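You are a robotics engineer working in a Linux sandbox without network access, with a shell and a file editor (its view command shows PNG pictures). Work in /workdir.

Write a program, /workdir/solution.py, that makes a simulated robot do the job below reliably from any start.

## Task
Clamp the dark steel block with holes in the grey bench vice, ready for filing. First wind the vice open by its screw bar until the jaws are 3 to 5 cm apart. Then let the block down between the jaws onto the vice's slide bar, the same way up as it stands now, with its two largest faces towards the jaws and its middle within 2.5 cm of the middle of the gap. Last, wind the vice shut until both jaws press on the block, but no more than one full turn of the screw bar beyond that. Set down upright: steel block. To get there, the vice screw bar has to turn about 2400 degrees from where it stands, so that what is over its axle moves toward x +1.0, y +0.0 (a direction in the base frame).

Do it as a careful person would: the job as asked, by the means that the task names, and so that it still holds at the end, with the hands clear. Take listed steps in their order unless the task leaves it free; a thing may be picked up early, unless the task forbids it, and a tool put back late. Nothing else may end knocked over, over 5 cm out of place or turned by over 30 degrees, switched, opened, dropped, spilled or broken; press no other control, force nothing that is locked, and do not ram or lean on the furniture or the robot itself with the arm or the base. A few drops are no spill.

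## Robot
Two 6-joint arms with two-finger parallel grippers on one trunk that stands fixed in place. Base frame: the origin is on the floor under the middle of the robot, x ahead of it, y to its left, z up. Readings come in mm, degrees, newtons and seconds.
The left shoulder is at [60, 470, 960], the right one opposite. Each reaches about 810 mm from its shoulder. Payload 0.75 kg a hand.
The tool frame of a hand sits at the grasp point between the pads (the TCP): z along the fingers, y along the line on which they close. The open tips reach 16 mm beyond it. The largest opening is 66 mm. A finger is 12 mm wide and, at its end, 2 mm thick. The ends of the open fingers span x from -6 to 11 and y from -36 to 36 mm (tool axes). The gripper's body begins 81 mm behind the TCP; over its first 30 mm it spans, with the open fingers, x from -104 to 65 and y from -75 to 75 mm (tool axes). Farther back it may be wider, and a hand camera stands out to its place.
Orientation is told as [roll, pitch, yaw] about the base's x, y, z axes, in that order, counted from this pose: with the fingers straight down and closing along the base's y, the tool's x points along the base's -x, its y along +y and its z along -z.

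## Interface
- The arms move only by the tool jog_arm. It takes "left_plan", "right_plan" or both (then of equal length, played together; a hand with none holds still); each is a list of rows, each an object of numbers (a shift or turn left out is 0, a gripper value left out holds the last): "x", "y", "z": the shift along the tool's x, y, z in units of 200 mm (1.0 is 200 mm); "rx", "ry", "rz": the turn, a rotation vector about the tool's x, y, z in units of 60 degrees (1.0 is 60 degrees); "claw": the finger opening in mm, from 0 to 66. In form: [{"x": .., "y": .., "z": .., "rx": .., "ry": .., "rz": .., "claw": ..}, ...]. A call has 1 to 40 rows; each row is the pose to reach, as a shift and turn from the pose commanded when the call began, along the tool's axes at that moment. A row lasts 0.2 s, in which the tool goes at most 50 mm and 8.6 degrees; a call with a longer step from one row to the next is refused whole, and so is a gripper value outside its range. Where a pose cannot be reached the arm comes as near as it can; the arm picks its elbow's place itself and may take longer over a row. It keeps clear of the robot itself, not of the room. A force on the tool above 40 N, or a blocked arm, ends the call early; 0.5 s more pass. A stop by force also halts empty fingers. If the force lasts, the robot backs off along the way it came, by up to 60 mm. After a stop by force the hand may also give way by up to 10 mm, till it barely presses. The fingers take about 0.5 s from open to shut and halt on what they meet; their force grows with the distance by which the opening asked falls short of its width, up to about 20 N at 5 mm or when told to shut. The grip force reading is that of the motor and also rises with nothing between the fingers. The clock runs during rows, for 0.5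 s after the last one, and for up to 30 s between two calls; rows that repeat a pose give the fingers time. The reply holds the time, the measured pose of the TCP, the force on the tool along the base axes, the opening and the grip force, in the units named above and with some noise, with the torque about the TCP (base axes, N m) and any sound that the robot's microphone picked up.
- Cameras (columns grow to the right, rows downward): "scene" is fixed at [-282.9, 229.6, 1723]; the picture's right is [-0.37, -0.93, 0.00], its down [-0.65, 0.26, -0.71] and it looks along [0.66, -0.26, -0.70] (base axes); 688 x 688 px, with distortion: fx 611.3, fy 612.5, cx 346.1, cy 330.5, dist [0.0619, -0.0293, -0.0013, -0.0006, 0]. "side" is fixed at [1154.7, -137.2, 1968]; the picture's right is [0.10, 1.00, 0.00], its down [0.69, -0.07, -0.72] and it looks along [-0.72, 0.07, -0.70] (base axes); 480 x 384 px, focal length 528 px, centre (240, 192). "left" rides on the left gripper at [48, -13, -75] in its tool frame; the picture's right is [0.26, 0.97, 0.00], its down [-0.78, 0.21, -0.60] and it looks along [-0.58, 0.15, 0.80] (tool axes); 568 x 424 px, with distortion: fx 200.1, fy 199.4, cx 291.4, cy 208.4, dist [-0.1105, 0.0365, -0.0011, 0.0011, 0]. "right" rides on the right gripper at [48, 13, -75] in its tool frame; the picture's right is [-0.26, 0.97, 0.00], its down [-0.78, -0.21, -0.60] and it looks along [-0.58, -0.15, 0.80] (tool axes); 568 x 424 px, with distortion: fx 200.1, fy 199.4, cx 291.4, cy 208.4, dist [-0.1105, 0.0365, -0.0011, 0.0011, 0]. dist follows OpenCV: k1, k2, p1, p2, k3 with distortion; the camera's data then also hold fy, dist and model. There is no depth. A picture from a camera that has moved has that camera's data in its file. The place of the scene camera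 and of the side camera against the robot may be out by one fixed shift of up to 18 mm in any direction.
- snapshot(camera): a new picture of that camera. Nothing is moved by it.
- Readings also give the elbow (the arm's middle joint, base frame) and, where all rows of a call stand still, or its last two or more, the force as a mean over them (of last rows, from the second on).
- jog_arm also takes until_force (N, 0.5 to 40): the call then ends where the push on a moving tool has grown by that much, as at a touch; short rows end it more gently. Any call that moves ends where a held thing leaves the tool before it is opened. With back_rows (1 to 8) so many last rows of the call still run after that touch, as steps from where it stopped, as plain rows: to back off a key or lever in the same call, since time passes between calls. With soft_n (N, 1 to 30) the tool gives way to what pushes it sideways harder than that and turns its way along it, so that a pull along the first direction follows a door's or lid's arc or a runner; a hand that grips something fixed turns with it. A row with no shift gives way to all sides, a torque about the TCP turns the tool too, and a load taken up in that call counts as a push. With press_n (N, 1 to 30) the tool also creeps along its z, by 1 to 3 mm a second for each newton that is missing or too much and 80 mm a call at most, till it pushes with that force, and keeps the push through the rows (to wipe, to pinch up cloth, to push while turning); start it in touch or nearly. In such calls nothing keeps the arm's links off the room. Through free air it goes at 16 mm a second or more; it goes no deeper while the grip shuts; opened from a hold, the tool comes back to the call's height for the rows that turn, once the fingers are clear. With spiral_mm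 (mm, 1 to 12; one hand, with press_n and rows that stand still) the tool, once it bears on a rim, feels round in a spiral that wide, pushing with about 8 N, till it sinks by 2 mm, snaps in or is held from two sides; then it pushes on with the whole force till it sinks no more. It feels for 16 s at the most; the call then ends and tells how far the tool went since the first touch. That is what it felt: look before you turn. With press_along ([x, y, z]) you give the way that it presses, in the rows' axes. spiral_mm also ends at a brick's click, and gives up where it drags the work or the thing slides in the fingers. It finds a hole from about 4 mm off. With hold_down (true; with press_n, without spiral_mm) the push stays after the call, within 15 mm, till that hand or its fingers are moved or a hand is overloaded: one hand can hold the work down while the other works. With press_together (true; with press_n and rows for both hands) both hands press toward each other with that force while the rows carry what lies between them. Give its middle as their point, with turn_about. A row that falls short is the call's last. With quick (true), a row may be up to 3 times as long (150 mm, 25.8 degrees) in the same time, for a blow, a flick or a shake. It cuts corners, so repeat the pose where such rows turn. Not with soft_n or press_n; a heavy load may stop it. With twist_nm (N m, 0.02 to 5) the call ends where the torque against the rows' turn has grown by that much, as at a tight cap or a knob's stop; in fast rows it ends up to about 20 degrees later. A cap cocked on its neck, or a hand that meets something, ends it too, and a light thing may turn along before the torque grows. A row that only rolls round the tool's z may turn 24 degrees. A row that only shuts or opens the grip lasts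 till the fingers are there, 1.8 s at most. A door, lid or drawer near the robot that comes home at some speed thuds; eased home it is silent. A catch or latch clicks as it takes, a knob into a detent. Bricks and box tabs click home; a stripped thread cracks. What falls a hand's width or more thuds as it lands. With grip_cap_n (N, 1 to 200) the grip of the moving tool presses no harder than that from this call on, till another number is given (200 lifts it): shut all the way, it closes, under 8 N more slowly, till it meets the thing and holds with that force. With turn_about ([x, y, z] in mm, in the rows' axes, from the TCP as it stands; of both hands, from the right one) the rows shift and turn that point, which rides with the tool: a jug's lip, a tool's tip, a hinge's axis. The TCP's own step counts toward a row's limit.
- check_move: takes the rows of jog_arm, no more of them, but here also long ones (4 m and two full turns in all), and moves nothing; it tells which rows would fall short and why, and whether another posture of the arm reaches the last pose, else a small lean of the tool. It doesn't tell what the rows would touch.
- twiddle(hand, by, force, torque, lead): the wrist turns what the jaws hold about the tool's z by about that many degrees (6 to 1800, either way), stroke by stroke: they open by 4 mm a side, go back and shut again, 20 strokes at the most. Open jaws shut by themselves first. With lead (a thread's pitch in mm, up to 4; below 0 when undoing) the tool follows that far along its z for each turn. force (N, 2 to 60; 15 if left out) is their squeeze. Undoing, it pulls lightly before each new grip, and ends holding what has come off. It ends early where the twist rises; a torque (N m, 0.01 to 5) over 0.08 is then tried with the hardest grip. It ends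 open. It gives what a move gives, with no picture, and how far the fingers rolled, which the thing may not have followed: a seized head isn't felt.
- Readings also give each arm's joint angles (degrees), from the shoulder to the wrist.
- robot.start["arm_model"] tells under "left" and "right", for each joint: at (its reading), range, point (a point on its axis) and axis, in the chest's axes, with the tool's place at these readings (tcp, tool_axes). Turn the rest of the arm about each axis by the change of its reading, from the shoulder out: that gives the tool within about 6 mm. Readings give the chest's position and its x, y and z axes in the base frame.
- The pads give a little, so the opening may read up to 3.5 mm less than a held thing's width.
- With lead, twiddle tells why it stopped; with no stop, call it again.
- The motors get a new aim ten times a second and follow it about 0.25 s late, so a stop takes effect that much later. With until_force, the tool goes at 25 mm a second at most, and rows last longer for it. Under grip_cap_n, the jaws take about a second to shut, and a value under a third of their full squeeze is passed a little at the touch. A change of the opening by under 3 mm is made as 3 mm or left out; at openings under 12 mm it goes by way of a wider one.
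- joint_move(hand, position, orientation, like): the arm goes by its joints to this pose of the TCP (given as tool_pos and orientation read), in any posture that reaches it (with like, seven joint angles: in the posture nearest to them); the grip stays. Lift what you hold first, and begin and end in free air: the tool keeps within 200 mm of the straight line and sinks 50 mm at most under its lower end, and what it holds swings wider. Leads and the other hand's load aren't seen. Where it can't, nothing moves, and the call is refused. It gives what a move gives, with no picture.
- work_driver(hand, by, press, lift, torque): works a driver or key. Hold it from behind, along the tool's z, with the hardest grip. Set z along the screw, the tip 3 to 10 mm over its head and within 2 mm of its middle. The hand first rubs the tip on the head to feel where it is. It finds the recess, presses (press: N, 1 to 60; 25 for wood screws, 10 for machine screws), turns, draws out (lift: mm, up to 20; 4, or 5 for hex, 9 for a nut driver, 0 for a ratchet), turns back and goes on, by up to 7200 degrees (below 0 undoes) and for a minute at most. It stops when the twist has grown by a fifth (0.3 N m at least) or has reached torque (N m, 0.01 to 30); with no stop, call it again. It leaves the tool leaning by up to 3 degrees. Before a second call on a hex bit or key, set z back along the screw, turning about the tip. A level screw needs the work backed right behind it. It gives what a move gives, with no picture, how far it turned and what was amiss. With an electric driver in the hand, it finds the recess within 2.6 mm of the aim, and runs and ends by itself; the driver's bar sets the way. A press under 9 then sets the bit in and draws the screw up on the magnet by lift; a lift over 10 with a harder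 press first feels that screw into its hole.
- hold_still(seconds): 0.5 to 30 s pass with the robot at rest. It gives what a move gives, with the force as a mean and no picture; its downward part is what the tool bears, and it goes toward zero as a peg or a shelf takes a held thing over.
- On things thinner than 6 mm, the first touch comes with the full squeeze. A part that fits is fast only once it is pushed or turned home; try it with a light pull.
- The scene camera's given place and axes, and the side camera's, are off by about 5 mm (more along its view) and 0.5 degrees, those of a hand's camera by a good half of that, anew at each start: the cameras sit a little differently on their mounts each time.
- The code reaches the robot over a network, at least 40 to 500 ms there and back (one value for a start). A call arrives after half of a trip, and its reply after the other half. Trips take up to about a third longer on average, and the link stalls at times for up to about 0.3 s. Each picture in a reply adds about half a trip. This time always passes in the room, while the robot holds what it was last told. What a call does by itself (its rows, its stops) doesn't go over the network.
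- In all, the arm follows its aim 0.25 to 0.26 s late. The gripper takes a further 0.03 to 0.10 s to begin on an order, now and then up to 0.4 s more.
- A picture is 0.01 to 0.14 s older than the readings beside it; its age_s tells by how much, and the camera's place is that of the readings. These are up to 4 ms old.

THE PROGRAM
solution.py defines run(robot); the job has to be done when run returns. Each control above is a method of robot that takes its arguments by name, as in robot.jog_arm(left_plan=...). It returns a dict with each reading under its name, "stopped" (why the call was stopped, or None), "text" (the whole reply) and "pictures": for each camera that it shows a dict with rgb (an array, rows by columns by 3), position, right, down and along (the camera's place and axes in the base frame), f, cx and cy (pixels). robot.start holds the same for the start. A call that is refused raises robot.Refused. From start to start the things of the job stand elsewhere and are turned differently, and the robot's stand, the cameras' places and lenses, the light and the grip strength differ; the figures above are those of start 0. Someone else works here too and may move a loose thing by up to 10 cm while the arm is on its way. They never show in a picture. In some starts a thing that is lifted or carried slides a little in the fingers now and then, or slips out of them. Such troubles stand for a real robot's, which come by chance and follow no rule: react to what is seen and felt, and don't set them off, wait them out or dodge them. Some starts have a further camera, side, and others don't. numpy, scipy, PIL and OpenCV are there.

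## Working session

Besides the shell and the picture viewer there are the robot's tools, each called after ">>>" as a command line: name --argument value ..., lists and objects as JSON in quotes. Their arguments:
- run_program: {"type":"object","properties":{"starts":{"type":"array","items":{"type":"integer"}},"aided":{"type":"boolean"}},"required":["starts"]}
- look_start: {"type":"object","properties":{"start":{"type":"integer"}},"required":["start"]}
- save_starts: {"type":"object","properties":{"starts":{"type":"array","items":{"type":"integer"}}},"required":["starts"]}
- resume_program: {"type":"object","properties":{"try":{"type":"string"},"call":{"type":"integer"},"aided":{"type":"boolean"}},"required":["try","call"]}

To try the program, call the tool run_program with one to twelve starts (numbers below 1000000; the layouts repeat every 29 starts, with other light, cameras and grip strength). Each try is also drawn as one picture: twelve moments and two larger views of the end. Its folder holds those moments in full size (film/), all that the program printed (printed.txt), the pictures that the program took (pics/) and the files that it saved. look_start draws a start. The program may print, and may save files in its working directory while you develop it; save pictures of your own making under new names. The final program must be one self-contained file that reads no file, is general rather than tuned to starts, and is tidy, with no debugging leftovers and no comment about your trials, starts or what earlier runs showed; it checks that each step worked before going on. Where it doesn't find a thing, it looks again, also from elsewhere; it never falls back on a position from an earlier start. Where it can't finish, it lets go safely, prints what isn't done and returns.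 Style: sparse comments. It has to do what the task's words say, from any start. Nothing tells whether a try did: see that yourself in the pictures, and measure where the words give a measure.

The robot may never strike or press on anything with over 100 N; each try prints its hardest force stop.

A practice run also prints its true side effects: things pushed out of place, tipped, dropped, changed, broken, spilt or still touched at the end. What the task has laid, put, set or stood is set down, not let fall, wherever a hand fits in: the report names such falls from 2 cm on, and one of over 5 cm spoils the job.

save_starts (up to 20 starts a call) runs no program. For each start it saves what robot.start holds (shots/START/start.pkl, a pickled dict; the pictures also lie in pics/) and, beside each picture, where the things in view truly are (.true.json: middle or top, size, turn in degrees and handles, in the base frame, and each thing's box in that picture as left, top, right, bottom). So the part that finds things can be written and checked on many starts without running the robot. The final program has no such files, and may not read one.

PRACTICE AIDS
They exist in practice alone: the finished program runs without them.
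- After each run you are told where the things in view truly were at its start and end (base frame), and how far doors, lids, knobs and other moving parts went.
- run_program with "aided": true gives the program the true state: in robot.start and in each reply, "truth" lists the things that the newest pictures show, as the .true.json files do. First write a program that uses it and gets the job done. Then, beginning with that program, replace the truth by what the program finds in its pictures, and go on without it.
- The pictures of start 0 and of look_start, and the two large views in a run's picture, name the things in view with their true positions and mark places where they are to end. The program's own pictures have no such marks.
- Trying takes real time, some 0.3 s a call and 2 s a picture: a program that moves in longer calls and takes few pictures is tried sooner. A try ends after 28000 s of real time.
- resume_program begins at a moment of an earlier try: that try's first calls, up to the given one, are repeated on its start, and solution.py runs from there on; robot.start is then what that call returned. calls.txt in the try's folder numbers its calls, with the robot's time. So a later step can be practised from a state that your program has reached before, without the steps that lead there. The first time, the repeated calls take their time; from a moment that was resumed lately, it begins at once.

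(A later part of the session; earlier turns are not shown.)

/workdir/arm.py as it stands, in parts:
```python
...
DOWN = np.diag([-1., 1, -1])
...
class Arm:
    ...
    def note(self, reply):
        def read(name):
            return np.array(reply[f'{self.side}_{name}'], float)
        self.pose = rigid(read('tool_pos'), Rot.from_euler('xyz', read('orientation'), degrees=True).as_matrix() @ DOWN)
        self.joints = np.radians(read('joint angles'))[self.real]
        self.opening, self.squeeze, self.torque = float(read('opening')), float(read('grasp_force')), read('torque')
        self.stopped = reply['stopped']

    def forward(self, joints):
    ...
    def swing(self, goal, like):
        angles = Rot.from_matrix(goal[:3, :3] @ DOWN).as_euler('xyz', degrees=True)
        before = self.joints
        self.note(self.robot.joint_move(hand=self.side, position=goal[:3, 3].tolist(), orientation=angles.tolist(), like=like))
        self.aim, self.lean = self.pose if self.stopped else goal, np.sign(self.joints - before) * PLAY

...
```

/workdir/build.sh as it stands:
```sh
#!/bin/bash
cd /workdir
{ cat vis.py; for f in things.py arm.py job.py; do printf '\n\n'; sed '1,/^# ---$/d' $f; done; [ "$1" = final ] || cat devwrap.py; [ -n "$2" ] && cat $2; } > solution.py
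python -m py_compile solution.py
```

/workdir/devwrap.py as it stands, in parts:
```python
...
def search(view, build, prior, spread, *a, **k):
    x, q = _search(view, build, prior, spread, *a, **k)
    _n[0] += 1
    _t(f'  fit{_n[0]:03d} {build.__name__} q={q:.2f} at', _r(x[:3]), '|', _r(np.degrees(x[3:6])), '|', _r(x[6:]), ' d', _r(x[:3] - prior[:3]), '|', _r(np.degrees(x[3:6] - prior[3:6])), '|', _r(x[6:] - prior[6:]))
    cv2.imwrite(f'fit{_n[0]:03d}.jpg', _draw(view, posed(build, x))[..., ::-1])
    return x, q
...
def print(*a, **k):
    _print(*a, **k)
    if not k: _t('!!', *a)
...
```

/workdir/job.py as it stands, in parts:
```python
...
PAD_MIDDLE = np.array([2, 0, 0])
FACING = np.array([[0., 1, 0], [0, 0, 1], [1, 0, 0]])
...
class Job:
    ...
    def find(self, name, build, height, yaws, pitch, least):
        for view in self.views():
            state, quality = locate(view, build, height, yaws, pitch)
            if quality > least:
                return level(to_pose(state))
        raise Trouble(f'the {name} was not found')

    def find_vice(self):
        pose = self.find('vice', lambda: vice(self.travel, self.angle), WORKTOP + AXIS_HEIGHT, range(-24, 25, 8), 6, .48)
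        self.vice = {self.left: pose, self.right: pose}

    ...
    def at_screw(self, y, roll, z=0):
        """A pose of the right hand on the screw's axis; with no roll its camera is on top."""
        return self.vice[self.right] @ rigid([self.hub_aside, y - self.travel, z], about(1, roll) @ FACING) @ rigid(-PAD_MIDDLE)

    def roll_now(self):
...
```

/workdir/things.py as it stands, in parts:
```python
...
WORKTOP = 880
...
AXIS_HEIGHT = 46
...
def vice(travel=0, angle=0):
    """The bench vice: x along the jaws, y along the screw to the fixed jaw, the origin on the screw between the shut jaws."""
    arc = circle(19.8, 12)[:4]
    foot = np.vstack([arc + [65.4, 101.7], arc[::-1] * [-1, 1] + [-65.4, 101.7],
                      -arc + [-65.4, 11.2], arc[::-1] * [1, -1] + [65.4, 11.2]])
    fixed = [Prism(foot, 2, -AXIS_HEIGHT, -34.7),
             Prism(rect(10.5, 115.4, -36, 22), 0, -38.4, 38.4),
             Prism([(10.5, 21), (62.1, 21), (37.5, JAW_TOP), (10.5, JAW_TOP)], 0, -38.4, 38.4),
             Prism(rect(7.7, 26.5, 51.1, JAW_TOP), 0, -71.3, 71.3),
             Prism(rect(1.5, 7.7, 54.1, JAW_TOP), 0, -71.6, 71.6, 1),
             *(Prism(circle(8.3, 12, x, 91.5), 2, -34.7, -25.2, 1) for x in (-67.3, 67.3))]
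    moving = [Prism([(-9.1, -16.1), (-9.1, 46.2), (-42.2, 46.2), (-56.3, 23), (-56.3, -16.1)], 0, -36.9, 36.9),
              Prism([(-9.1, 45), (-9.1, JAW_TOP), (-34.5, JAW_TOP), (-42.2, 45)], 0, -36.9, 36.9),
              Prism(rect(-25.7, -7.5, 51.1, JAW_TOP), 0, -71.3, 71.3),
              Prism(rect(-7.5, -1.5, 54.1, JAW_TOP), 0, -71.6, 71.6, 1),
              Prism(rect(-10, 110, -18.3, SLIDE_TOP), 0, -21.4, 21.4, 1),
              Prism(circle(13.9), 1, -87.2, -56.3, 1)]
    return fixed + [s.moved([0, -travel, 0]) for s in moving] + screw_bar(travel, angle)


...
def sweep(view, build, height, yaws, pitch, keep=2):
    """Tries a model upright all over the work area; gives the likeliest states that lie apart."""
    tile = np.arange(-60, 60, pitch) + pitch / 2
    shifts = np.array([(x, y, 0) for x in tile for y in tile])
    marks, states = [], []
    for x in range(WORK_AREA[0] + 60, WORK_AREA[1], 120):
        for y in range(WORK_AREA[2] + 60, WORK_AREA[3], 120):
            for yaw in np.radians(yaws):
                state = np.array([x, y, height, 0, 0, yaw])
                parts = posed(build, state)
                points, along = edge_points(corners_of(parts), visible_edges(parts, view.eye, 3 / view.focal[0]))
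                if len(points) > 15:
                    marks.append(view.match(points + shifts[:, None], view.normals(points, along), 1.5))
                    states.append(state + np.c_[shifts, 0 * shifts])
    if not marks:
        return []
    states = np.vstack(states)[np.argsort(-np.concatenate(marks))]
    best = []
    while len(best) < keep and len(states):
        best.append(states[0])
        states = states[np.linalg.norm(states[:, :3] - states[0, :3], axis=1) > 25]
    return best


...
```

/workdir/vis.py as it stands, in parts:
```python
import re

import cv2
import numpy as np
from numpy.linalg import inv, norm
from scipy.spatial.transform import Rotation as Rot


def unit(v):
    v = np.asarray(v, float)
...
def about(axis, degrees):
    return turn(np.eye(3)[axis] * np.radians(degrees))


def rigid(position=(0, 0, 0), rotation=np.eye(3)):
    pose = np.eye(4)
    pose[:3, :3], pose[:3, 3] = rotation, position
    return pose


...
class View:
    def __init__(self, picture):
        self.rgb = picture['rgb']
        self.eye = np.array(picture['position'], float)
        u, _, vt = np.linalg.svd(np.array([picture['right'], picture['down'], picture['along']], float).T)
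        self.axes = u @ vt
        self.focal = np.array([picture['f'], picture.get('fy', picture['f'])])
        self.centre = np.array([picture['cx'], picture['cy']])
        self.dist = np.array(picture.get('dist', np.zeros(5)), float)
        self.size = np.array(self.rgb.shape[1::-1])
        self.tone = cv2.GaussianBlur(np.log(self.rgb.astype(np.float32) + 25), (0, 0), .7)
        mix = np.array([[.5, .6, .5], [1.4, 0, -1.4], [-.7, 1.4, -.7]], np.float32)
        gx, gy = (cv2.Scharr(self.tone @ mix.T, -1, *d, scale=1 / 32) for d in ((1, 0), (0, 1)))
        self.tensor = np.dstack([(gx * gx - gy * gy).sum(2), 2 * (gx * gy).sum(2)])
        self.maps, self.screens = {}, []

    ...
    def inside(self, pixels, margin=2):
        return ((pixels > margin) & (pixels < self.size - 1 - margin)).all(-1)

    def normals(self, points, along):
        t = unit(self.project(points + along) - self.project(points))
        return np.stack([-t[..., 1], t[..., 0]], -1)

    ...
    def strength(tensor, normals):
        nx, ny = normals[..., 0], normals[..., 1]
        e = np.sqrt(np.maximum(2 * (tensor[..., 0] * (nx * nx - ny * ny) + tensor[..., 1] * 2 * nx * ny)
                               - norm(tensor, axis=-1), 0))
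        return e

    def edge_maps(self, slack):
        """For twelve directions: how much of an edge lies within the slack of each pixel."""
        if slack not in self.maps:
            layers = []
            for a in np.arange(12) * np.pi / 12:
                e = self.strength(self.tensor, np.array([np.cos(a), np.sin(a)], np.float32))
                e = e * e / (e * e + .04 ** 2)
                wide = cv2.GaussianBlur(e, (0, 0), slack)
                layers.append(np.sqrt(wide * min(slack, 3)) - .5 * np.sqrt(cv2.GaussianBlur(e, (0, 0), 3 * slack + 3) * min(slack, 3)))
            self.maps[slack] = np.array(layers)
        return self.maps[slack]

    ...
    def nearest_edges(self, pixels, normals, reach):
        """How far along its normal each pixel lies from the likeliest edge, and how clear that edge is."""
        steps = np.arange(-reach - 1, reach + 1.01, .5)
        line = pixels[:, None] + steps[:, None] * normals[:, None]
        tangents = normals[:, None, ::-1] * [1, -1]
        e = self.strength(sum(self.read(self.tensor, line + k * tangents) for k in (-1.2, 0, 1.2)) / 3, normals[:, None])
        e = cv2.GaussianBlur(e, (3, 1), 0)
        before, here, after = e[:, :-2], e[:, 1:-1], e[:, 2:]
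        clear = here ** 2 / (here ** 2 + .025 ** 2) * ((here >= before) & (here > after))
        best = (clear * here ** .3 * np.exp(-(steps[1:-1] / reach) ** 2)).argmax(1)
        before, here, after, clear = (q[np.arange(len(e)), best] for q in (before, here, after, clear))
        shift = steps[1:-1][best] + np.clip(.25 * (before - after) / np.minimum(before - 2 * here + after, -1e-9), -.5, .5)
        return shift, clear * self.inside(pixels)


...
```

View /workdir/runs/024_start77/film.png

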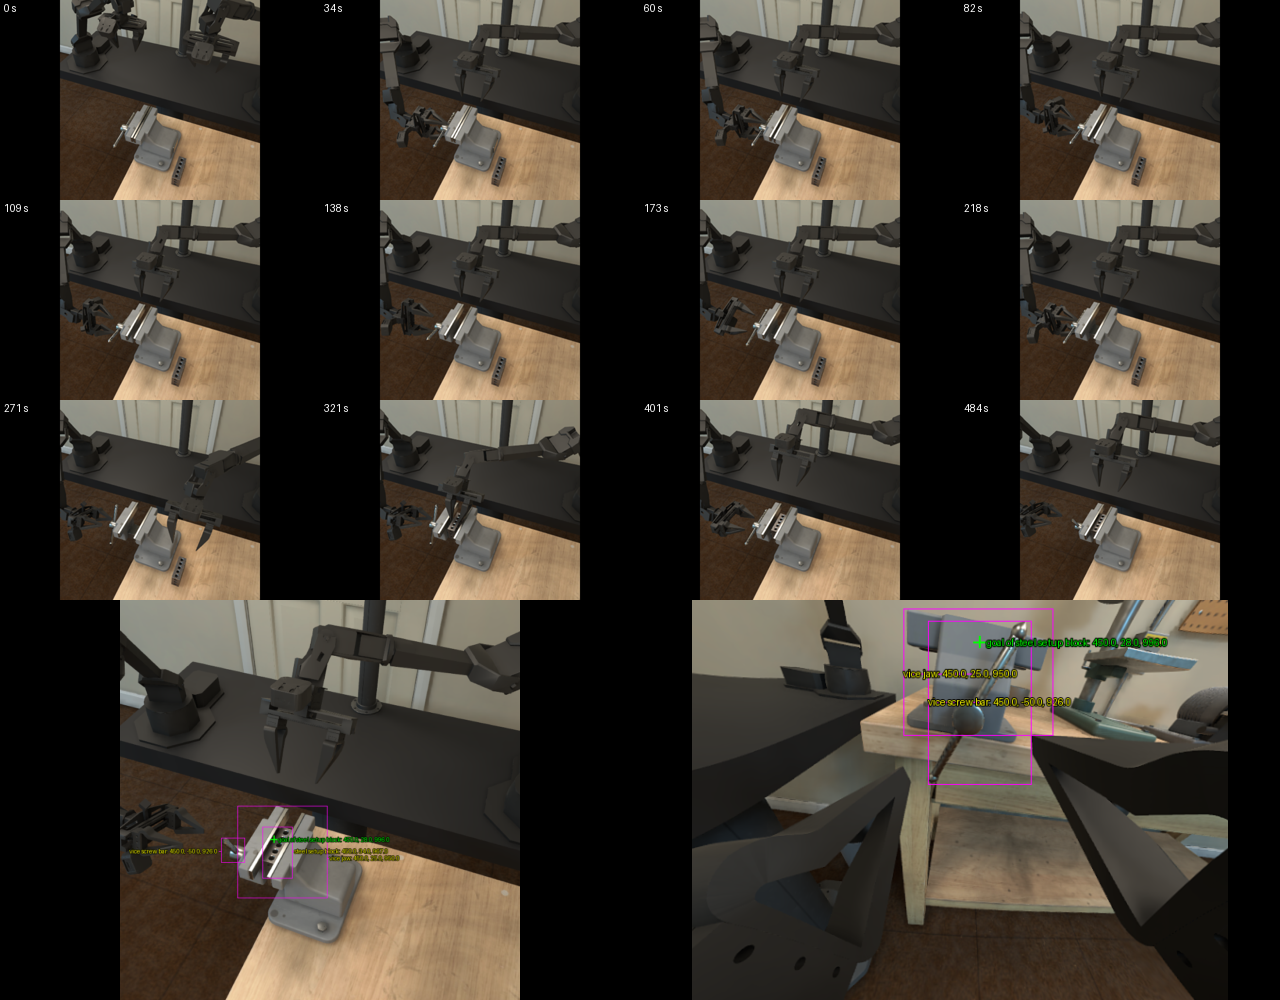

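```bash
cd /workdir; mkdir -p keep; cp vis.py things.py arm.py job.py keep/
python - <<'E'
import re
def sub(f, a, b):
    s = open(f).read(); assert s.count(a) == 1, (f, a, s.count(a)); open(f, 'w').write(s.replace(a, b))
sub('vis.py', 'import re\n\nimport cv2', '''"""Clamps the steel block in the bench vice: the right hand winds the screw, the left hand sets the block in.

Vice and block are found by fitting the edges of their models to the pictures. Lengths are in mm.
"""
import re

import cv2''')
sub('vis.py', '''        e = np.sqrt(np.maximum(2 * (tensor[..., 0] * (nx * nx - ny * ny) + tensor[..., 1] * 2 * nx * ny)
                               - norm(tensor, axis=-1), 0))
        return e
''', '''        across = tensor[..., 0] * (nx * nx - ny * ny) + tensor[..., 1] * 2 * nx * ny
        return np.sqrt(np.maximum(2 * across - norm(tensor, axis=-1), 0))
''')
sub('vis.py', '''                wide = cv2.GaussianBlur(e, (0, 0), slack)
                layers.append(np.sqrt(wide * min(slack, 3)) - .5 * np.sqrt(cv2.GaussianBlur(e, (0, 0), 3 * slack + 3) * min(slack, 3)))
''', '''                near, around = (np.sqrt(cv2.GaussianBlur(e, (0, 0), s) * slack) for s in (slack, 3 * slack + 3))
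                layers.append(near - .5 * around)
''')
sub('vis.py', '''        self.tone = cv2.GaussianBlur(np.log(self.rgb''', '''        tone = cv2.GaussianBlur(np.log(self.rgb''')
sub('vis.py', 'cv2.Scharr(self.tone @ mix.T', 'cv2.Scharr(tone @ mix.T')
sub('vis.py', '''        e = self.strength(sum(self.read(self.tensor, line + k * tangents) for k in (-1.2, 0, 1.2)) / 3, normals[:, None])
        e = cv2.GaussianBlur(e, (3, 1), 0)
''', '''        tensor = sum(self.read(self.tensor, line + k * tangents) for k in (-1.2, 0, 1.2)) / 3
        e = cv2.GaussianBlur(self.strength(tensor, normals[:, None]), (3, 1), 0)
''')
sub('vis.py', '''        shift = steps[1:-1][best] + np.clip(.25 * (before - after) / np.minimum(before - 2 * here + after, -1e-9), -.5, .5)
        return shift, clear * self.inside(pixels)
''', '''        peak = .25 * (before - after) / np.minimum(before - 2 * here + after, -1e-9)
        return steps[1:-1][best] + np.clip(peak, -.5, .5), clear * self.inside(pixels)
''')
sub('things.py', '''"""The bench vice: x along the jaws, y along the screw to the fixed jaw, the origin on the screw between the shut jaws."""''',
    '''"""x runs along the jaws and y along the screw to the fixed jaw, from the screw's axis under the shut jaws."""''')
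sub('things.py', 'np.linalg.norm(states[:, :3]', 'norm(states[:, :3]')
sub('arm.py', '''        self.pose = rigid(read('tool_pos'), Rot.from_euler('xyz', read('orientation'), degrees=True).as_matrix() @ DOWN)
''', '''        tilt = Rot.from_euler('xyz', read('orientation'), degrees=True).as_matrix()
        self.pose = rigid(read('tool_pos'), tilt @ DOWN)
''')
sub('arm.py', '''        self.opening, self.squeeze, self.torque = float(read('opening')), float(read('grasp_force')), read('torque')
        self.stopped = reply['stopped']
''', '''        self.opening, self.stopped = float(read('opening')), reply['stopped']
''')
sub('arm.py', '''        angles = Rot.from_matrix(goal[:3, :3] @ DOWN).as_euler('xyz', degrees=True)
        before = self.joints
        self.note(self.robot.joint_move(hand=self.side, position=goal[:3, 3].tolist(), orientation=angles.tolist(), like=like))
''', '''        angles = Rot.from_matrix(goal[:3, :3] @ DOWN).as_euler('xyz', degrees=True).tolist()
        before = self.joints
        self.note(self.robot.joint_move(hand=self.side, position=goal[:3, 3].tolist(), orientation=angles, like=like))
''')
sub('job.py', '''        pose = self.find('vice', lambda: vice(self.travel, self.angle), WORKTOP + AXIS_HEIGHT, range(-24, 25, 8), 6, .48)
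''', '''        height = WORKTOP + AXIS_HEIGHT
        pose = self.find('vice', lambda: vice(self.travel, self.angle), height, range(-24, 25, 8), 6, .48)
''')
sub('job.py', '''        return self.vice[self.right] @ rigid([self.hub_aside, y - self.travel, z], about(1, roll) @ FACING) @ rigid(-PAD_MIDDLE)
''', '''        pads = rigid([self.hub_aside, y - self.travel, z], about(1, roll) @ FACING)
        return self.vice[self.right] @ pads @ rigid(-PAD_MIDDLE)
''')
E
./build.sh final; awk 'length>120{print FILENAME": "FNR": "length}' solution.py; python -m pyflakes solution.py 2>&1 | head; wc solution.py; grep -n "#" solution.py
```

```text
python3.13: No module named pyflakes
  902  5031 41500 solution.py
583:    # Looking
669:    # The screw
723:            # A hand that grips off the axis is dragged across it.
741:    # The block
818:                # A finger that bears on a jaw squeezes the block.
834:    # The steps
```

>>> run_program --starts '[100003,231457,340021,458812,512345,607771,713908,824466,935127,45678,7001,1234]'

```text
start 100003: the program ran to its end; ended at 530 s after 238 calls; force stops 0; side effects: none; picture: runs/025_start100003/film.png
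truly, at the start (base frame, mm): vice screw bar middle [400.0, -27.0, 926.0], turned to -0.0 degrees (shut 0.0, open 200.0); steel setup block middle [437.0, 363.0, 905.0], turned 0.0 degrees; vice jaw middle [400.0, 48.0, 950.0], slid to -0.0 (shut 0.0, open 80.0)
truly, at the end (base frame, mm): vice screw bar middle [400.0, -50.0, 926.0], turned to 1372.1 degrees (shut 0.0, open 200.0); steel setup block middle [400.0, 34.0, 967.0], turned 0.0 degrees; vice jaw middle [400.0, 25.0, 950.0], slid to 22.9 (shut 0.0, open 80.0)
truly, parts that move: vice screw bar turns from 0 (shut) to 200 (open) degrees: -0 at the start, -0 to 2759.1 on the way, 1372.1 at the end; vice jaw slides from 0 (shut) to 80 (open) mm: -0 at the start, -0 to 46 on the way, 22.9 at the end; drill chuck turns from 0 (shut) to 360 (open) degrees: 0 at the start, 0 to 0 on the way, 0 at the end; left machine bench drawer slides from 0 (shut) to 425 (open) mm: 0 at the start, 0 to 0 on the way, 0 at the end
solution.py:851: UserWarning: Gimbal lock detected. Setting third angle to zero since it is not possible to uniquely determine all angles.
  self.face_screw()
The block is clamped in the vice.

start 231457: the program ran to its end; ended at 474 s after 233 calls; force stops 0; side effects: none; picture: runs/025_start231457/film.png
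truly, at the start (base frame, mm): vice screw bar middle [400.0, 23.0, 926.0], turned to -0.0 degrees (shut 0.0, open 200.0); steel setup block middle [424.0, 445.0, 905.0], turned 0.0 degrees; vice jaw middle [400.0, 98.0, 950.0], slid to -0.0 (shut 0.0, open 80.0)
truly, at the end (base frame, mm): vice screw bar middle [400.0, 0.0, 926.0], turned to 1370.9 degrees (shut 0.0, open 200.0); steel setup block middle [399.0, 84.0, 967.0], turned 0.0 degrees; vice jaw middle [400.0, 75.0, 950.0], slid to 22.8 (shut 0.0, open 80.0)
truly, parts that move: vice screw bar turns from 0 (shut) to 200 (open) degrees: -0 at the start, -0 to 2758.7 on the way, 1370.9 at the end; vice jaw slides from 0 (shut) to 80 (open) mm: -0 at the start, -0 to 46 on the way, 22.8 at the end; drill chuck turns from 0 (shut) to 360 (open) degrees: 0 at the start, 0 to 0 on the way, 0 at the end; left machine bench drawer slides from 0 (shut) to 425 (open) mm: 0 at the start, 0 to 0 on the way, 0 at the end
solution.py:851: UserWarning: Gimbal lock detected. Setting third angle to zero since it is not possible to uniquely determine all angles.
  self.face_screw()
The block is clamped in the vice.

start 340021: the program ran to its end; ended at 450 s after 233 calls; force stops 0; side effects: none; picture: runs/025_start340021/film.png
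truly, at the start (base frame, mm): vice screw bar middle [400.0, -27.0, 926.0], turned to -0.0 degrees (shut 0.0, open 200.0); steel setup block middle [421.0, 219.0, 905.0], turned 0.0 degrees; vice jaw middle [400.0, 48.0, 950.0], slid to -0.0 (shut 0.0, open 80.0)
truly, at the end (base frame, mm): vice screw bar middle [400.0, -50.0, 926.0], turned to 1371.9 degrees (shut 0.0, open 200.0); steel setup block middle [401.0, 34.0, 967.0], turned 0.0 degrees; vice jaw middle [400.0, 25.0, 950.0], slid to 22.9 (shut 0.0, open 80.0)
truly, parts that move: vice screw bar turns from 0 (shut) to 200 (open) degrees: -0 at the start, -0 to 2758.9 on the way, 1371.9 at the end; vice jaw slides from 0 (shut) to 80 (open) mm: -0 at the start, -0 to 46 on the way, 22.9 at the end; drill chuck turns from 0 (shut) to 360 (open) degrees: 0 at the start, 0 to 0 on the way, 0 at the end; left machine bench drawer slides from 0 (shut) to 425 (open) mm: 0 at the start, 0 to 0 on the way, 0 at the end
solution.py:851: UserWarning: Gimbal lock detected. Setting third angle to zero since it is not possible to uniquely determine all angles.
  self.face_screw()
The block is clamped in the vice.

start 458812: the program ran to its end; ended at 502 s after 233 calls; force stops 0; side effects: none; picture: runs/025_start458812/film.png
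truly, at the start (base frame, mm): vice screw bar middle [350.0, 73.0, 926.0], turned to -0.0 degrees (shut 0.0, open 200.0); steel setup block middle [388.0, 395.0, 905.0], turned 0.0 degrees; vice jaw middle [350.0, 148.0, 950.0], slid to -0.0 (shut 0.0, open 80.0); wood scrap middle [513.0, 607.0, 893.0], turned -120.0 degrees; wood scrap middle [531.0, 579.0, 893.0], turned 0.0 degrees; scrap tin middle [530.0, 598.0, 910.0], turned -90.0 degrees; wood scrap middle [547.0, 608.0, 893.0], turned 120.0 degrees; drill chuck middle [770.0, 448.0, 1227.0], turned to 0.0 degrees (shut 0.0, open 360.0)
truly, at the end (base frame, mm): vice screw bar middle [350.0, 50.0, 926.0], turned to 1371.2 degrees (shut 0.0, open 200.0); steel setup block middle [349.0, 134.0, 967.0], turned 0.0 degrees; vice jaw middle [350.0, 125.0, 950.0], slid to 22.9 (shut 0.0, open 80.0)
truly, parts that move: vice screw bar turns from 0 (shut) to 200 (open) degrees: -0 at the start, -0 to 2758.7 on the way, 1371.2 at the end; vice jaw slides from 0 (shut) to 80 (open) mm: -0 at the start, -0 to 46 on the way, 22.9 at the end; drill chuck turns from 0 (shut) to 360 (open) degrees: 0 at the start, 0 to 0 on the way, 0 at the end; left machine bench drawer slides from 0 (shut) to 425 (open) mm: 0 at the start, 0 to 0 on the way, 0 at the end
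solution.py:851: UserWarning: Gimbal lock detected. Setting third angle to zero since it is not possible to uniquely determine all angles.
  self.face_screw()
The block is clamped in the vice.

start 512345: the program ran to its end; ended at 510 s after 233 calls; force stops 0; side effects: none; picture: runs/025_start512345/film.png
truly, at the start (base frame, mm): vice screw bar middle [400.0, -27.0, 926.0], turned to -0.0 degrees (shut 0.0, open 200.0); steel setup block middle [437.0, 361.0, 905.0], turned 0.0 degrees; vice jaw middle [400.0, 48.0, 950.0], slid to -0.0 (shut 0.0, open 80.0)
truly, at the end (base frame, mm): vice screw bar middle [400.0, -50.0, 926.0], turned to 1371.0 degrees (shut 0.0, open 200.0); steel setup block middle [397.0, 34.0, 967.0], turned 0.0 degrees; vice jaw middle [400.0, 25.0, 950.0], slid to 22.9 (shut 0.0, open 80.0)
truly, parts that move: vice screw bar turns from 0 (shut) to 200 (open) degrees: -0 at the start, -0 to 2758.4 on the way, 1371 at the end; vice jaw slides from 0 (shut) to 80 (open) mm: -0 at the start, -0 to 46 on the way, 22.9 at the end; drill chuck turns from 0 (shut) to 360 (open) degrees: 0 at the start, 0 to 0 on the way, 0 at the end; drill quill slides from 0 (shut) to 54 (open) mm: -0 at the start, -0 to -0 on the way, -0 at the end; left machine bench drawer slides from 0 (shut) to 425 (open) mm: 0 at the start, 0 to 0 on the way, 0 at the end
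solution.py:851: UserWarning: Gimbal lock detected. Setting third angle to zero since it is not possible to uniquely determine all angles.
  self.face_screw()
The block is clamped in the vice.

start 607771: the program ran to its end; ended at 465 s after 236 calls; force stops 0; side effects: none; picture: runs/025_start607771/film.png
truly, at the start (base frame, mm): vice screw bar middle [450.0, 23.0, 926.0], turned to -0.0 degrees (shut 0.0, open 200.0); steel setup block middle [484.0, 342.0, 905.0], turned 0.0 degrees; vice jaw middle [450.0, 98.0, 950.0], slid to -0.0 (shut 0.0, open 80.0)
truly, at the end (base frame, mm): vice screw bar middle [450.0, 0.0, 926.0], turned to 1372.9 degrees (shut 0.0, open 200.0); steel setup block middle [449.0, 84.0, 967.0], turned 0.0 degrees; vice jaw middle [450.0, 75.0, 950.0], slid to 22.9 (shut 0.0, open 80.0)
truly, parts that move: vice screw bar turns from 0 (shut) to 200 (open) degrees: -0 at the start, -0 to 2758.9 on the way, 1372.9 at the end; vice jaw slides from 0 (shut) to 80 (open) mm: -0 at the start, -0 to 46 on the way, 22.9 at the end; drill chuck turns from 0 (shut) to 360 (open) degrees: 0 at the start, 0 to 0 on the way, 0 at the end; left machine bench drawer slides from 0 (shut) to 425 (open) mm: 0 at the start, 0 to 0 on the way, 0 at the end
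solution.py:851: UserWarning: Gimbal lock detected. Setting third angle to zero since it is not possible to uniquely determine all angles.
  self.face_screw()
The block is clamped in the vice.

start 713908: the program ran to its end; ended at 438 s after 232 calls; force stops 0; side effects: none; picture: runs/025_start713908/film.png
truly, at the start (base frame, mm): vice screw bar middle [350.0, 23.0, 926.0], turned to -0.0 degrees (shut 0.0, open 200.0); steel setup block middle [425.0, 371.0, 905.0], turned 0.0 degrees; vice jaw middle [350.0, 98.0, 950.0], slid to -0.0 (shut 0.0, open 80.0); wood scrap middle [513.0, 557.0, 893.0], turned -120.0 degrees; scrap tin middle [530.0, 548.0, 910.0], turned -90.0 degrees; wood scrap middle [547.0, 558.0, 893.0], turned 120.0 degrees
truly, at the end (base frame, mm): vice screw bar middle [350.0, 0.0, 926.0], turned to 1372.3 degrees (shut 0.0, open 200.0); steel setup block middle [350.0, 84.0, 967.0], turned 0.0 degrees; vice jaw middle [350.0, 75.0, 950.0], slid to 22.9 (shut 0.0, open 80.0)
truly, parts that move: vice screw bar turns from 0 (shut) to 200 (open) degrees: -0 at the start, -0 to 2758.9 on the way, 1372.3 at the end; vice jaw slides from 0 (shut) to 80 (open) mm: -0 at the start, -0 to 46 on the way, 22.9 at the end; drill chuck turns from 0 (shut) to 360 (open) degrees: 0 at the start, 0 to 0 on the way, 0 at the end; drill quill slides from 0 (shut) to 54 (open) mm: -0 at the start, -0 to -0 on the way, -0 at the end; drill press switch turns from -25 (shut) to 25 (open) degrees: -25 at the start, -25 to -25 on the way, -25 at the end; left machine bench drawer slides from 0 (shut) to 425 (open) mm: 0 at the start, 0 to 0 on the way, 0 at the end
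solution.py:851: UserWarning: Gimbal lock detected. Setting third angle to zero since it is not possible to uniquely determine all angles.
  self.face_screw()
The block is clamped in the vice.

start 824466: the program ran to its end; ended at 459 s after 236 calls; force stops 0; side effects: none; picture: runs/025_start824466/film.png
truly, at the start (base frame, mm): vice screw bar middle [400.0, -27.0, 926.0], turned to -0.0 degrees (shut 0.0, open 200.0); steel setup block middle [421.0, 219.0, 905.0], turned 0.0 degrees; vice jaw middle [400.0, 47.0, 950.0], slid to -0.0 (shut 0.0, open 80.0)
truly, at the end (base frame, mm): vice screw bar middle [400.0, -50.0, 926.0], turned to 1370.8 degrees (shut 0.0, open 200.0); steel setup block middle [401.0, 34.0, 967.0], turned 0.0 degrees; vice jaw middle [400.0, 25.0, 950.0], slid to 22.8 (shut 0.0, open 80.0)
truly, parts that move: vice screw bar turns from 0 (shut) to 200 (open) degrees: -0 at the start, -0 to 2758.4 on the way, 1370.8 at the end; vice jaw slides from 0 (shut) to 80 (open) mm: -0 at the start, -0 to 46 on the way, 22.8 at the end; left machine bench drawer slides from 0 (shut) to 425 (open) mm: 0 at the start, 0 to 0 on the way, 0 at the end
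solution.py:851: UserWarning: Gimbal lock detected. Setting third angle to zero since it is not possible to uniquely determine all angles.
  self.face_screw()
The block is clamped in the vice.

start 935127: the program ran to its end; ended at 483 s after 235 calls; force stops 0; side effects: none; picture: runs/025_start935127/film.png
truly, at the start (base frame, mm): vice screw bar middle [400.0, -27.0, 926.0], turned to -0.0 degrees (shut 0.0, open 200.0); steel setup block middle [473.0, 265.0, 905.0], turned 0.0 degrees; vice jaw middle [400.0, 48.0, 950.0], slid to -0.0 (shut 0.0, open 80.0)
truly, at the end (base frame, mm): vice screw bar middle [400.0, -50.0, 926.0], turned to 1370.8 degrees (shut 0.0, open 200.0); steel setup block middle [398.0, 34.0, 967.0], turned 0.0 degrees; vice jaw middle [400.0, 25.0, 950.0], slid to 22.8 (shut 0.0, open 80.0)
truly, parts that move: vice screw bar turns from 0 (shut) to 200 (open) degrees: -0 at the start, -0 to 2759.3 on the way, 1370.8 at the end; vice jaw slides from 0 (shut) to 80 (open) mm: -0 at the start, -0 to 46 on the way, 22.8 at the end; drill chuck turns from 0 (shut) to 360 (open) degrees: 0 at the start, 0 to 0 on the way, 0 at the end; drill quill slides from 0 (shut) to 54 (open) mm: -0 at the start, -0 to -0 on the way, -0 at the end; drill press switch turns from -25 (shut) to 25 (open) degrees: -25 at the start, -25 to -25 on the way, -25 at the end; left machine bench drawer slides from 0 (shut) to 425 (open) mm: 0 at the start, 0 to 0 on the way, 0 at the end
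solution.py:851: UserWarning: Gimbal lock detected. Setting third angle to zero since it is not possible to uniquely determine all angles.
  self.face_screw()
The block is clamped in the vice.

start 45678: the program ran to its end; ended at 500 s after 238 calls; force stops 0; side effects: none; picture: runs/025_start45678/film.png
truly, at the start (base frame, mm): vice screw bar middle [350.0, 73.0, 926.0], turned to -0.0 degrees (shut 0.0, open 200.0); steel setup block middle [388.0, 395.0, 905.0], turned 0.0 degrees; vice jaw middle [350.0, 148.0, 950.0], slid to -0.0 (shut 0.0, open 80.0)
truly, at the end (base frame, mm): vice screw bar middle [350.0, 50.0, 926.0], turned to 1371.6 degrees (shut 0.0, open 200.0); steel setup block middle [351.0, 134.0, 967.0], turned 0.0 degrees; vice jaw middle [350.0, 125.0, 950.0], slid to 22.9 (shut 0.0, open 80.0)
truly, parts that move: vice screw bar turns from 0 (shut) to 200 (open) degrees: -0 at the start, -0 to 2758.9 on the way, 1371.6 at the end; vice jaw slides from 0 (shut) to 80 (open) mm: -0 at the start, -0 to 46 on the way, 22.9 at the end; left machine bench drawer slides from 0 (shut) to 425 (open) mm: 0 at the start, 0 to 0 on the way, 0 at the end
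solution.py:851: UserWarning: Gimbal lock detected. Setting third angle to zero since it is not possible to uniquely determine all angles.
  self.face_screw()
The block is clamped in the vice.

start 7001: the program ran to its end; ended at 449 s after 239 calls; force stops 0; side effects: none; picture: runs/025_start7001/film.png
truly, at the start (base frame, mm): vice screw bar middle [400.0, 23.0, 926.0], turned to -0.0 degrees (shut 0.0, open 200.0); steel setup block middle [448.0, 301.0, 905.0], turned 0.0 degrees; vice jaw middle [400.0, 98.0, 950.0], slid to -0.0 (shut 0.0, open 80.0)
truly, at the end (base frame, mm): vice screw bar middle [400.0, 0.0, 926.0], turned to 1372.3 degrees (shut 0.0, open 200.0); steel setup block middle [401.0, 84.0, 967.0], turned 0.0 degrees; vice jaw middle [400.0, 75.0, 950.0], slid to 22.9 (shut 0.0, open 80.0)
truly, parts that move: vice screw bar turns from 0 (shut) to 200 (open) degrees: -0 at the start, -0 to 2758.2 on the way, 1372.3 at the end; vice jaw slides from 0 (shut) to 80 (open) mm: -0 at the start, -0 to 46 on the way, 22.9 at the end; drill chuck turns from 0 (shut) to 360 (open) degrees: 0 at the start, 0 to 0 on the way, 0 at the end; drill quill slides from 0 (shut) to 54 (open) mm: -0 at the start, -0 to -0 on the way, -0 at the end; drill press switch turns from -25 (shut) to 25 (open) degrees: -25 at the start, -25 to -25 on the way, -25 at the end; left machine bench drawer slides from 0 (shut) to 425 (open) mm: 0 at the start, 0 to 0 on the way, 0 at the end
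solution.py:851: UserWarning: Gimbal lock detected. Setting third angle to zero since it is not possible to uniquely determine all angles.
  self.face_screw()
The block is clamped in the vice.

start 1234: the program ran to its end; ended at 456 s after 236 calls; force stops 0; side effects: none; picture: runs/025_start1234/film.png
truly, at the start (base frame, mm): vice screw bar middle [450.0, -27.0, 926.0], turned to -0.0 degrees (shut 0.0, open 200.0); steel setup block middle [487.0, 331.0, 905.0], turned 0.0 degrees; vice jaw middle [450.0, 48.0, 950.0], slid to -0.0 (shut 0.0, open 80.0)
truly, at the end (base frame, mm): vice screw bar middle [450.0, -50.0, 926.0], turned to 1371.0 degrees (shut 0.0, open 200.0); steel setup block middle [449.0, 34.0, 967.0], turned 0.0 degrees; vice jaw middle [450.0, 25.0, 950.0], slid to 22.9 (shut 0.0, open 80.0)
truly, parts that move: vice screw bar turns from 0 (shut) to 200 (open) degrees: -0 at the start, -0 to 2759.5 on the way, 1371 at the end; vice jaw slides from 0 (shut) to 80 (open) mm: -0 at the start, -0 to 46 on the way, 22.9 at the end; drill chuck turns from 0 (shut) to 360 (open) degrees: 0 at the start, 0 to 0 on the way, 0 at the end; drill quill slides from 0 (shut) to 54 (open) mm: -0 at the start, -0 to -0 on the way, -0 at the end; drill press switch turns from -25 (shut) to 25 (open) degrees: -25 at the start, -25 to -25 on the way, -25 at the end; left machine bench drawer slides from 0 (shut) to 425 (open) mm: 0 at the start, 0 to 0 on the way, 0 at the end
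solution.py:851: UserWarning: Gimbal lock detected. Setting third angle to zero since it is not possible to uniquely determine all angles.
  self.face_screw()
The block is clamped in the vice.
```

View /workdir/runs/025_start458812/film.png

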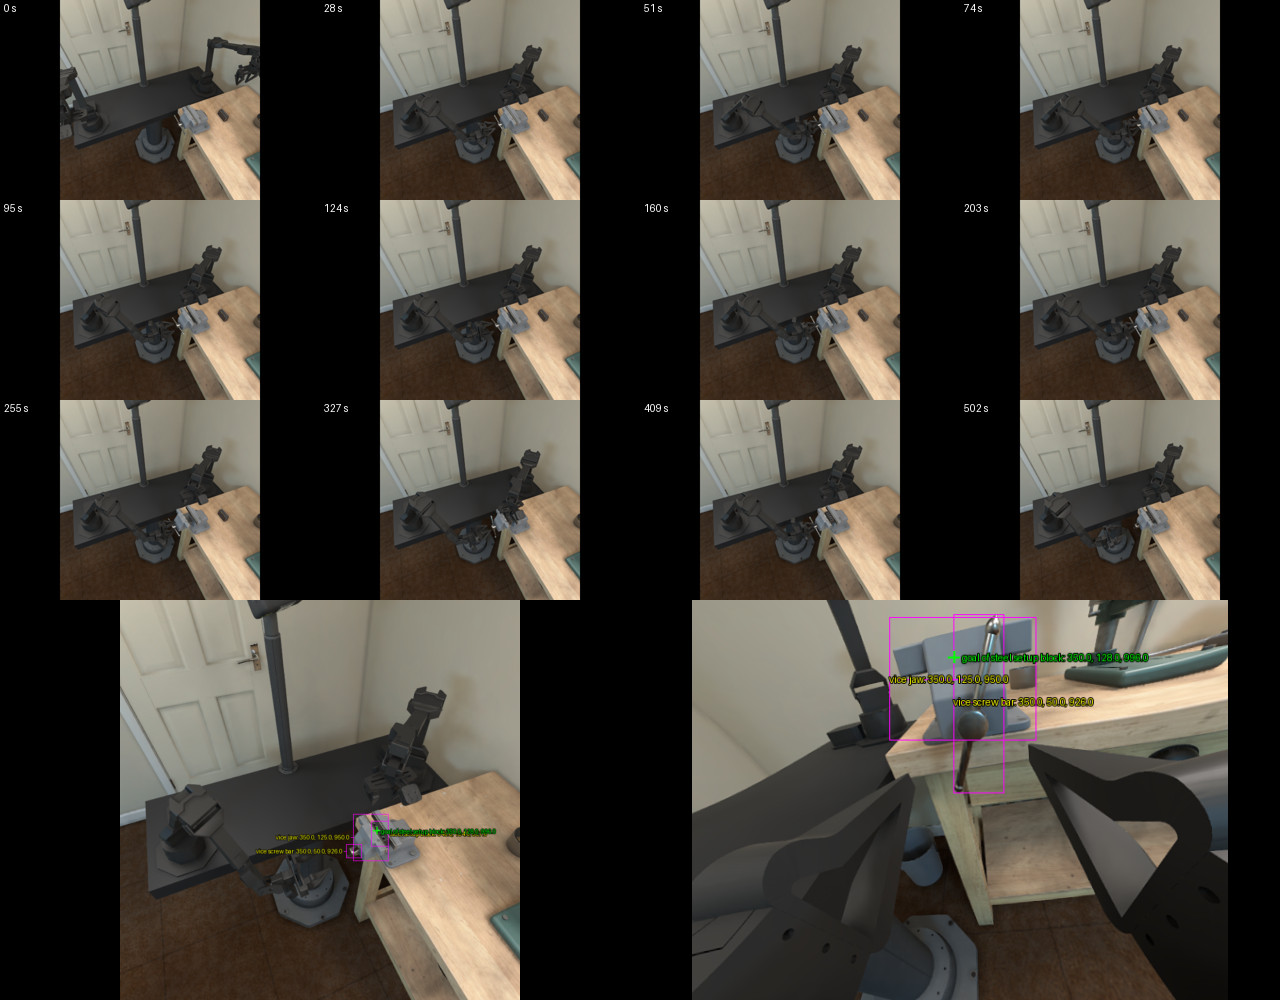

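```bash
cd /workdir; python - <<'E'
import glob,re,numpy as np
for d in sorted(glob.glob('runs/024_start*')+glob.glob('runs/020_start*')+glob.glob('runs/019_start*')):
    L=open(d+'/trace.txt').read().splitlines()
    pos=[];held=[]
    for l in L:
        if l.startswith('> carry'): pos.append('carry')
        if ' snap ' in l and 'steel' in l and 'carry' not in pos:
            m=re.search(r"steel setu', \(\[([^\]]*)\]",l)
            if m and (not pos or pos[-1]!=m[1]): pos.append(m[1])
        if l.strip().startswith('held'): held.append(l.split()[3])
    print(d[5:], pos[:3], 'held z', *held)
E
python -c "import scipy; print(scipy.__version__)"; ls runs/025_start458812; head -20 runs/025_start458812/calls.txt
```

```text
019_start16 ['487.0, 331.0, 905.0', '486.0, 331.0, 921.0', 'carry'] held z 12.3 12.0 12.2 11.8 11.9
019_start19 ['525.0, 203.0, 905.0', '521.0, 202.0, 913.0', 'carry'] held z 14.0 14.3 14.6 14.2 14.2
019_start20 ['383.0, 251.0, 905.0', '383.0, 251.0, 925.0', 'carry'] held z 13.9 16.8 16.9 16.6 16.3
019_start25 ['421.0, 219.0, 905.0', '418.0, 221.0, 925.0', 'carry'] held z 11.4 11.5 12.1 12.0 11.6
019_start28 ['393.0, 273.0, 905.0', '392.0, 274.0, 925.0', 'carry'] held z 15.6 15.6 15.7 15.4 15.5
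019_start41 ['448.0, 301.0, 905.0', '445.0, 303.0, 923.0', 'carry'] held z 14.5 14.4 14.3 14.4 14.1
019_start43 ['435.0, 357.0, 905.0', '435.0, 357.0, 926.0', 'carry'] held z 14.2 13.8 14.1 13.7 13.8
019_start44 ['425.0, 371.0, 905.0', '424.0, 372.0, 926.0', 'carry'] held z 15.1 14.3 14.4 13.9 14.0
019_start45 ['487.0, 331.0, 905.0', '484.0, 330.0, 922.0', 'carry'] held z 14.2 14.6 14.6 14.3 13.9
019_start48 ['525.0, 203.0, 905.0', '521.0, 204.0, 911.0', 'carry'] held z 15.9 16.5 16.2 16.2 16.2
019_start49 ['383.0, 251.0, 905.0', '380.0, 252.0, 926.0', 'carry'] held z 15.3 14.8 14.6 14.3 14.8
019_start7 ['463.0, 254.0, 905.0', '460.0, 257.0, 922.0', 'carry'] held z 14.3 14.0 14.2 14.0 13.9
020_start16 ['487.0, 331.0, 905.0', '484.0, 330.0, 921.0', 'carry'] held z 14.2 14.1 14.3 14.1 13.9
020_start44 ['425.0, 371.0, 905.0', '425.0, 371.0, 926.0', 'carry'] held z 16.4 15.6 15.7 15.3 15.4
020_start45 ['487.0, 331.0, 905.0', '486.0, 333.0, 921.0', 'carry'] held z 13.3 13.4 13.6 13.3 13.1
020_start50 ['458.0, 376.0, 905.0', '456.0, 376.0, 925.0', 'carry'] held z 15.1 14.0 14.4 14.0 14.1
020_start51 ['473.0, 265.0, 905.0', '470.0, 267.0, 921.0', 'carry'] held z 12.7 13.0 13.5 13.2 12.7
020_start52 ['477.0, 338.0, 905.0', '476.0, 340.0, 924.0', 'carry'] held z 13.8 13.5 13.5 13.5 13.1
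020_start53 ['476.0, 337.0, 905.0', '475.0, 339.0, 922.0', 'carry'] held z 12.6 12.3 12.3 11.9 11.9
020_start54 ['421.0, 219.0, 905.0', '420.0, 220.0, 924.0', 'carry'] held z 13.4 13.7 13.7 13.4 13.4
020_start55 ['467.0, 409.0, 905.0', '465.0, 410.0, 925.0', 'carry'] held z 14.5 13.7 13.7 13.6 13.5
020_start56 ['472.0, 364.0, 905.0', '470.0, 364.0, 922.0', 'carry'] held z 16.4 16.3 16.4 16.0 16.2
020_start57 ['393.0, 273.0, 905.0', '393.0, 273.0, 925.0', 'carry'] held z 15.5 22.4 22.2 21.9 22.0
020_start58 ['397.0, 337.0, 905.0', '396.0, 339.0, 926.0', 'carry'] held z 14.5 14.2 14.4 14.1 14.1
024_start59 ['465.0, 436.0, 905.0', '462.0, 439.0, 924.0', 'carry'] held z 15.1 13.1 15.1 14.3 14.0
024_start60 ['437.0, 361.0, 905.0', '435.0, 362.0, 926.0', 'carry'] held z 15.3 13.6 13.9 13.2 13.2
024_start61 ['388.0, 395.0, 905.0', '387.0, 395.0, 929.0', 'carry'] held z 13.0 12.0 12.1 12.2 12.4
024_start62 ['516.0, 327.0, 905.0', '515.0, 327.0, 923.0', 'carry'] held z 13.6 13.0 13.1 12.9 12.7
024_start63 ['416.0, 333.0, 905.0', '414.0, 333.0, 926.0', 'carry'] held z 14.8 13.6 14.6 14.2 13.9
024_start64 ['419.0, 373.0, 905.0', '418.0, 376.0, 928.0', 'carry'] held z 13.2 13.5 13.1 12.8 12.8
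024_start65 ['463.0, 254.0, 905.0', '461.0, 256.0, 922.0', 'carry'] held z 14.6 14.5 19.4 25.8 25.6
024_start66 ['424.0, 445.0, 905.0', '423.0, 448.0, 926.0', 'carry'] held z 16.1 16.1 16.2 16.2 16.1
024_start67 ['457.0, 340.0, 905.0', '455.0, 339.0, 926.0', 'carry'] held z 14.5 15.6 14.4 14.1 14.1
024_start74 ['487.0, 331.0, 905.0', '486.0, 335.0, 923.0', 'carry'] held z 14.7 13.9 14.3 14.0 13.9
024_start77 ['525.0, 203.0, 905.0', '522.0, 206.0, 914.0', 'carry'] held z 14.9 15.4 15.6 15.3 15.0
024_start78 ['383.0, 251.0, 905.0', '383.0, 252.0, 926.0', 'carry'] held z 14.7 14.9 14.9 14.9 14.3
1.16.1
calls.txt
film
film.png
pics
printed.txt
solution.py
1 1.2 s snapshot
2 12.3 s joint_move
3 12.7 s snapshot
4 16.6 s jog_arm
5 16.9 s snapshot
6 22.5 s jog_arm
7 22.8 s snapshot
8 26.1 s jog_arm
9 27.6 s jog_arm
10 27.8 s snapshot
11 31.4 s jog_arm
12 33.4 s jog_arm
13 36.6 s jog_arm
14 38.4 s jog_arm
15 40.1 s jog_arm
16 42.1 s jog_arm
17 42.4 s snapshot
18 45.7 s jog_arm
19 47.5 s jog_arm
20 50.7 s jog_arm
```

```bash
cd /workdir; python - <<'E'
def sub(f, a, b):
    s = open(f).read(); assert s.count(a) == 1, (f, a, s.count(a)); open(f, 'w').write(s.replace(a, b))
sub('vis.py', 'import re\n', 'import re\nimport warnings\n')
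sub('vis.py', 'Rotation as Rot\n', "Rotation as Rot\n\nwarnings.filterwarnings('ignore', 'Gimbal lock')\n")
E
./build.sh final; head -20 solution.py; python - <<'E'
import numpy as np
r=np.random.default_rng(5)
s=[int(29*r.integers(100,34000)+l) for l in list(range(29))+[16,19,7,20,25,4,13]]
for i in range(0,36,12): print(s[i:i+12])
E
```

```text
"""Clamps the steel block in the bench vice: the right hand winds the screw, the left hand sets the block in.

Vice and block are found by fitting the edges of their models to the pictures. Lengths are in mm.
"""
import re
import warnings

import cv2
import numpy as np
from numpy.linalg import inv, norm
from scipy.spatial.transform import Rotation as Rot

warnings.filterwarnings('ignore', 'Gimbal lock')


def unit(v):
    v = np.asarray(v, float)
    return v / np.maximum(norm(v, axis=-1, keepdims=True), 1e-9)


[662331, 794282, 25145, 797184, 463830, 509506, 622462, 283859, 965853, 55921, 276119, 379795]
[564439, 404476, 131732, 47401, 3902, 50825, 149194, 985207, 190666, 644256, 740479, 233444]
[280367, 430501, 261693, 960623, 177624, 885415, 787108, 832858, 116687, 388683, 620314, 487590]
```

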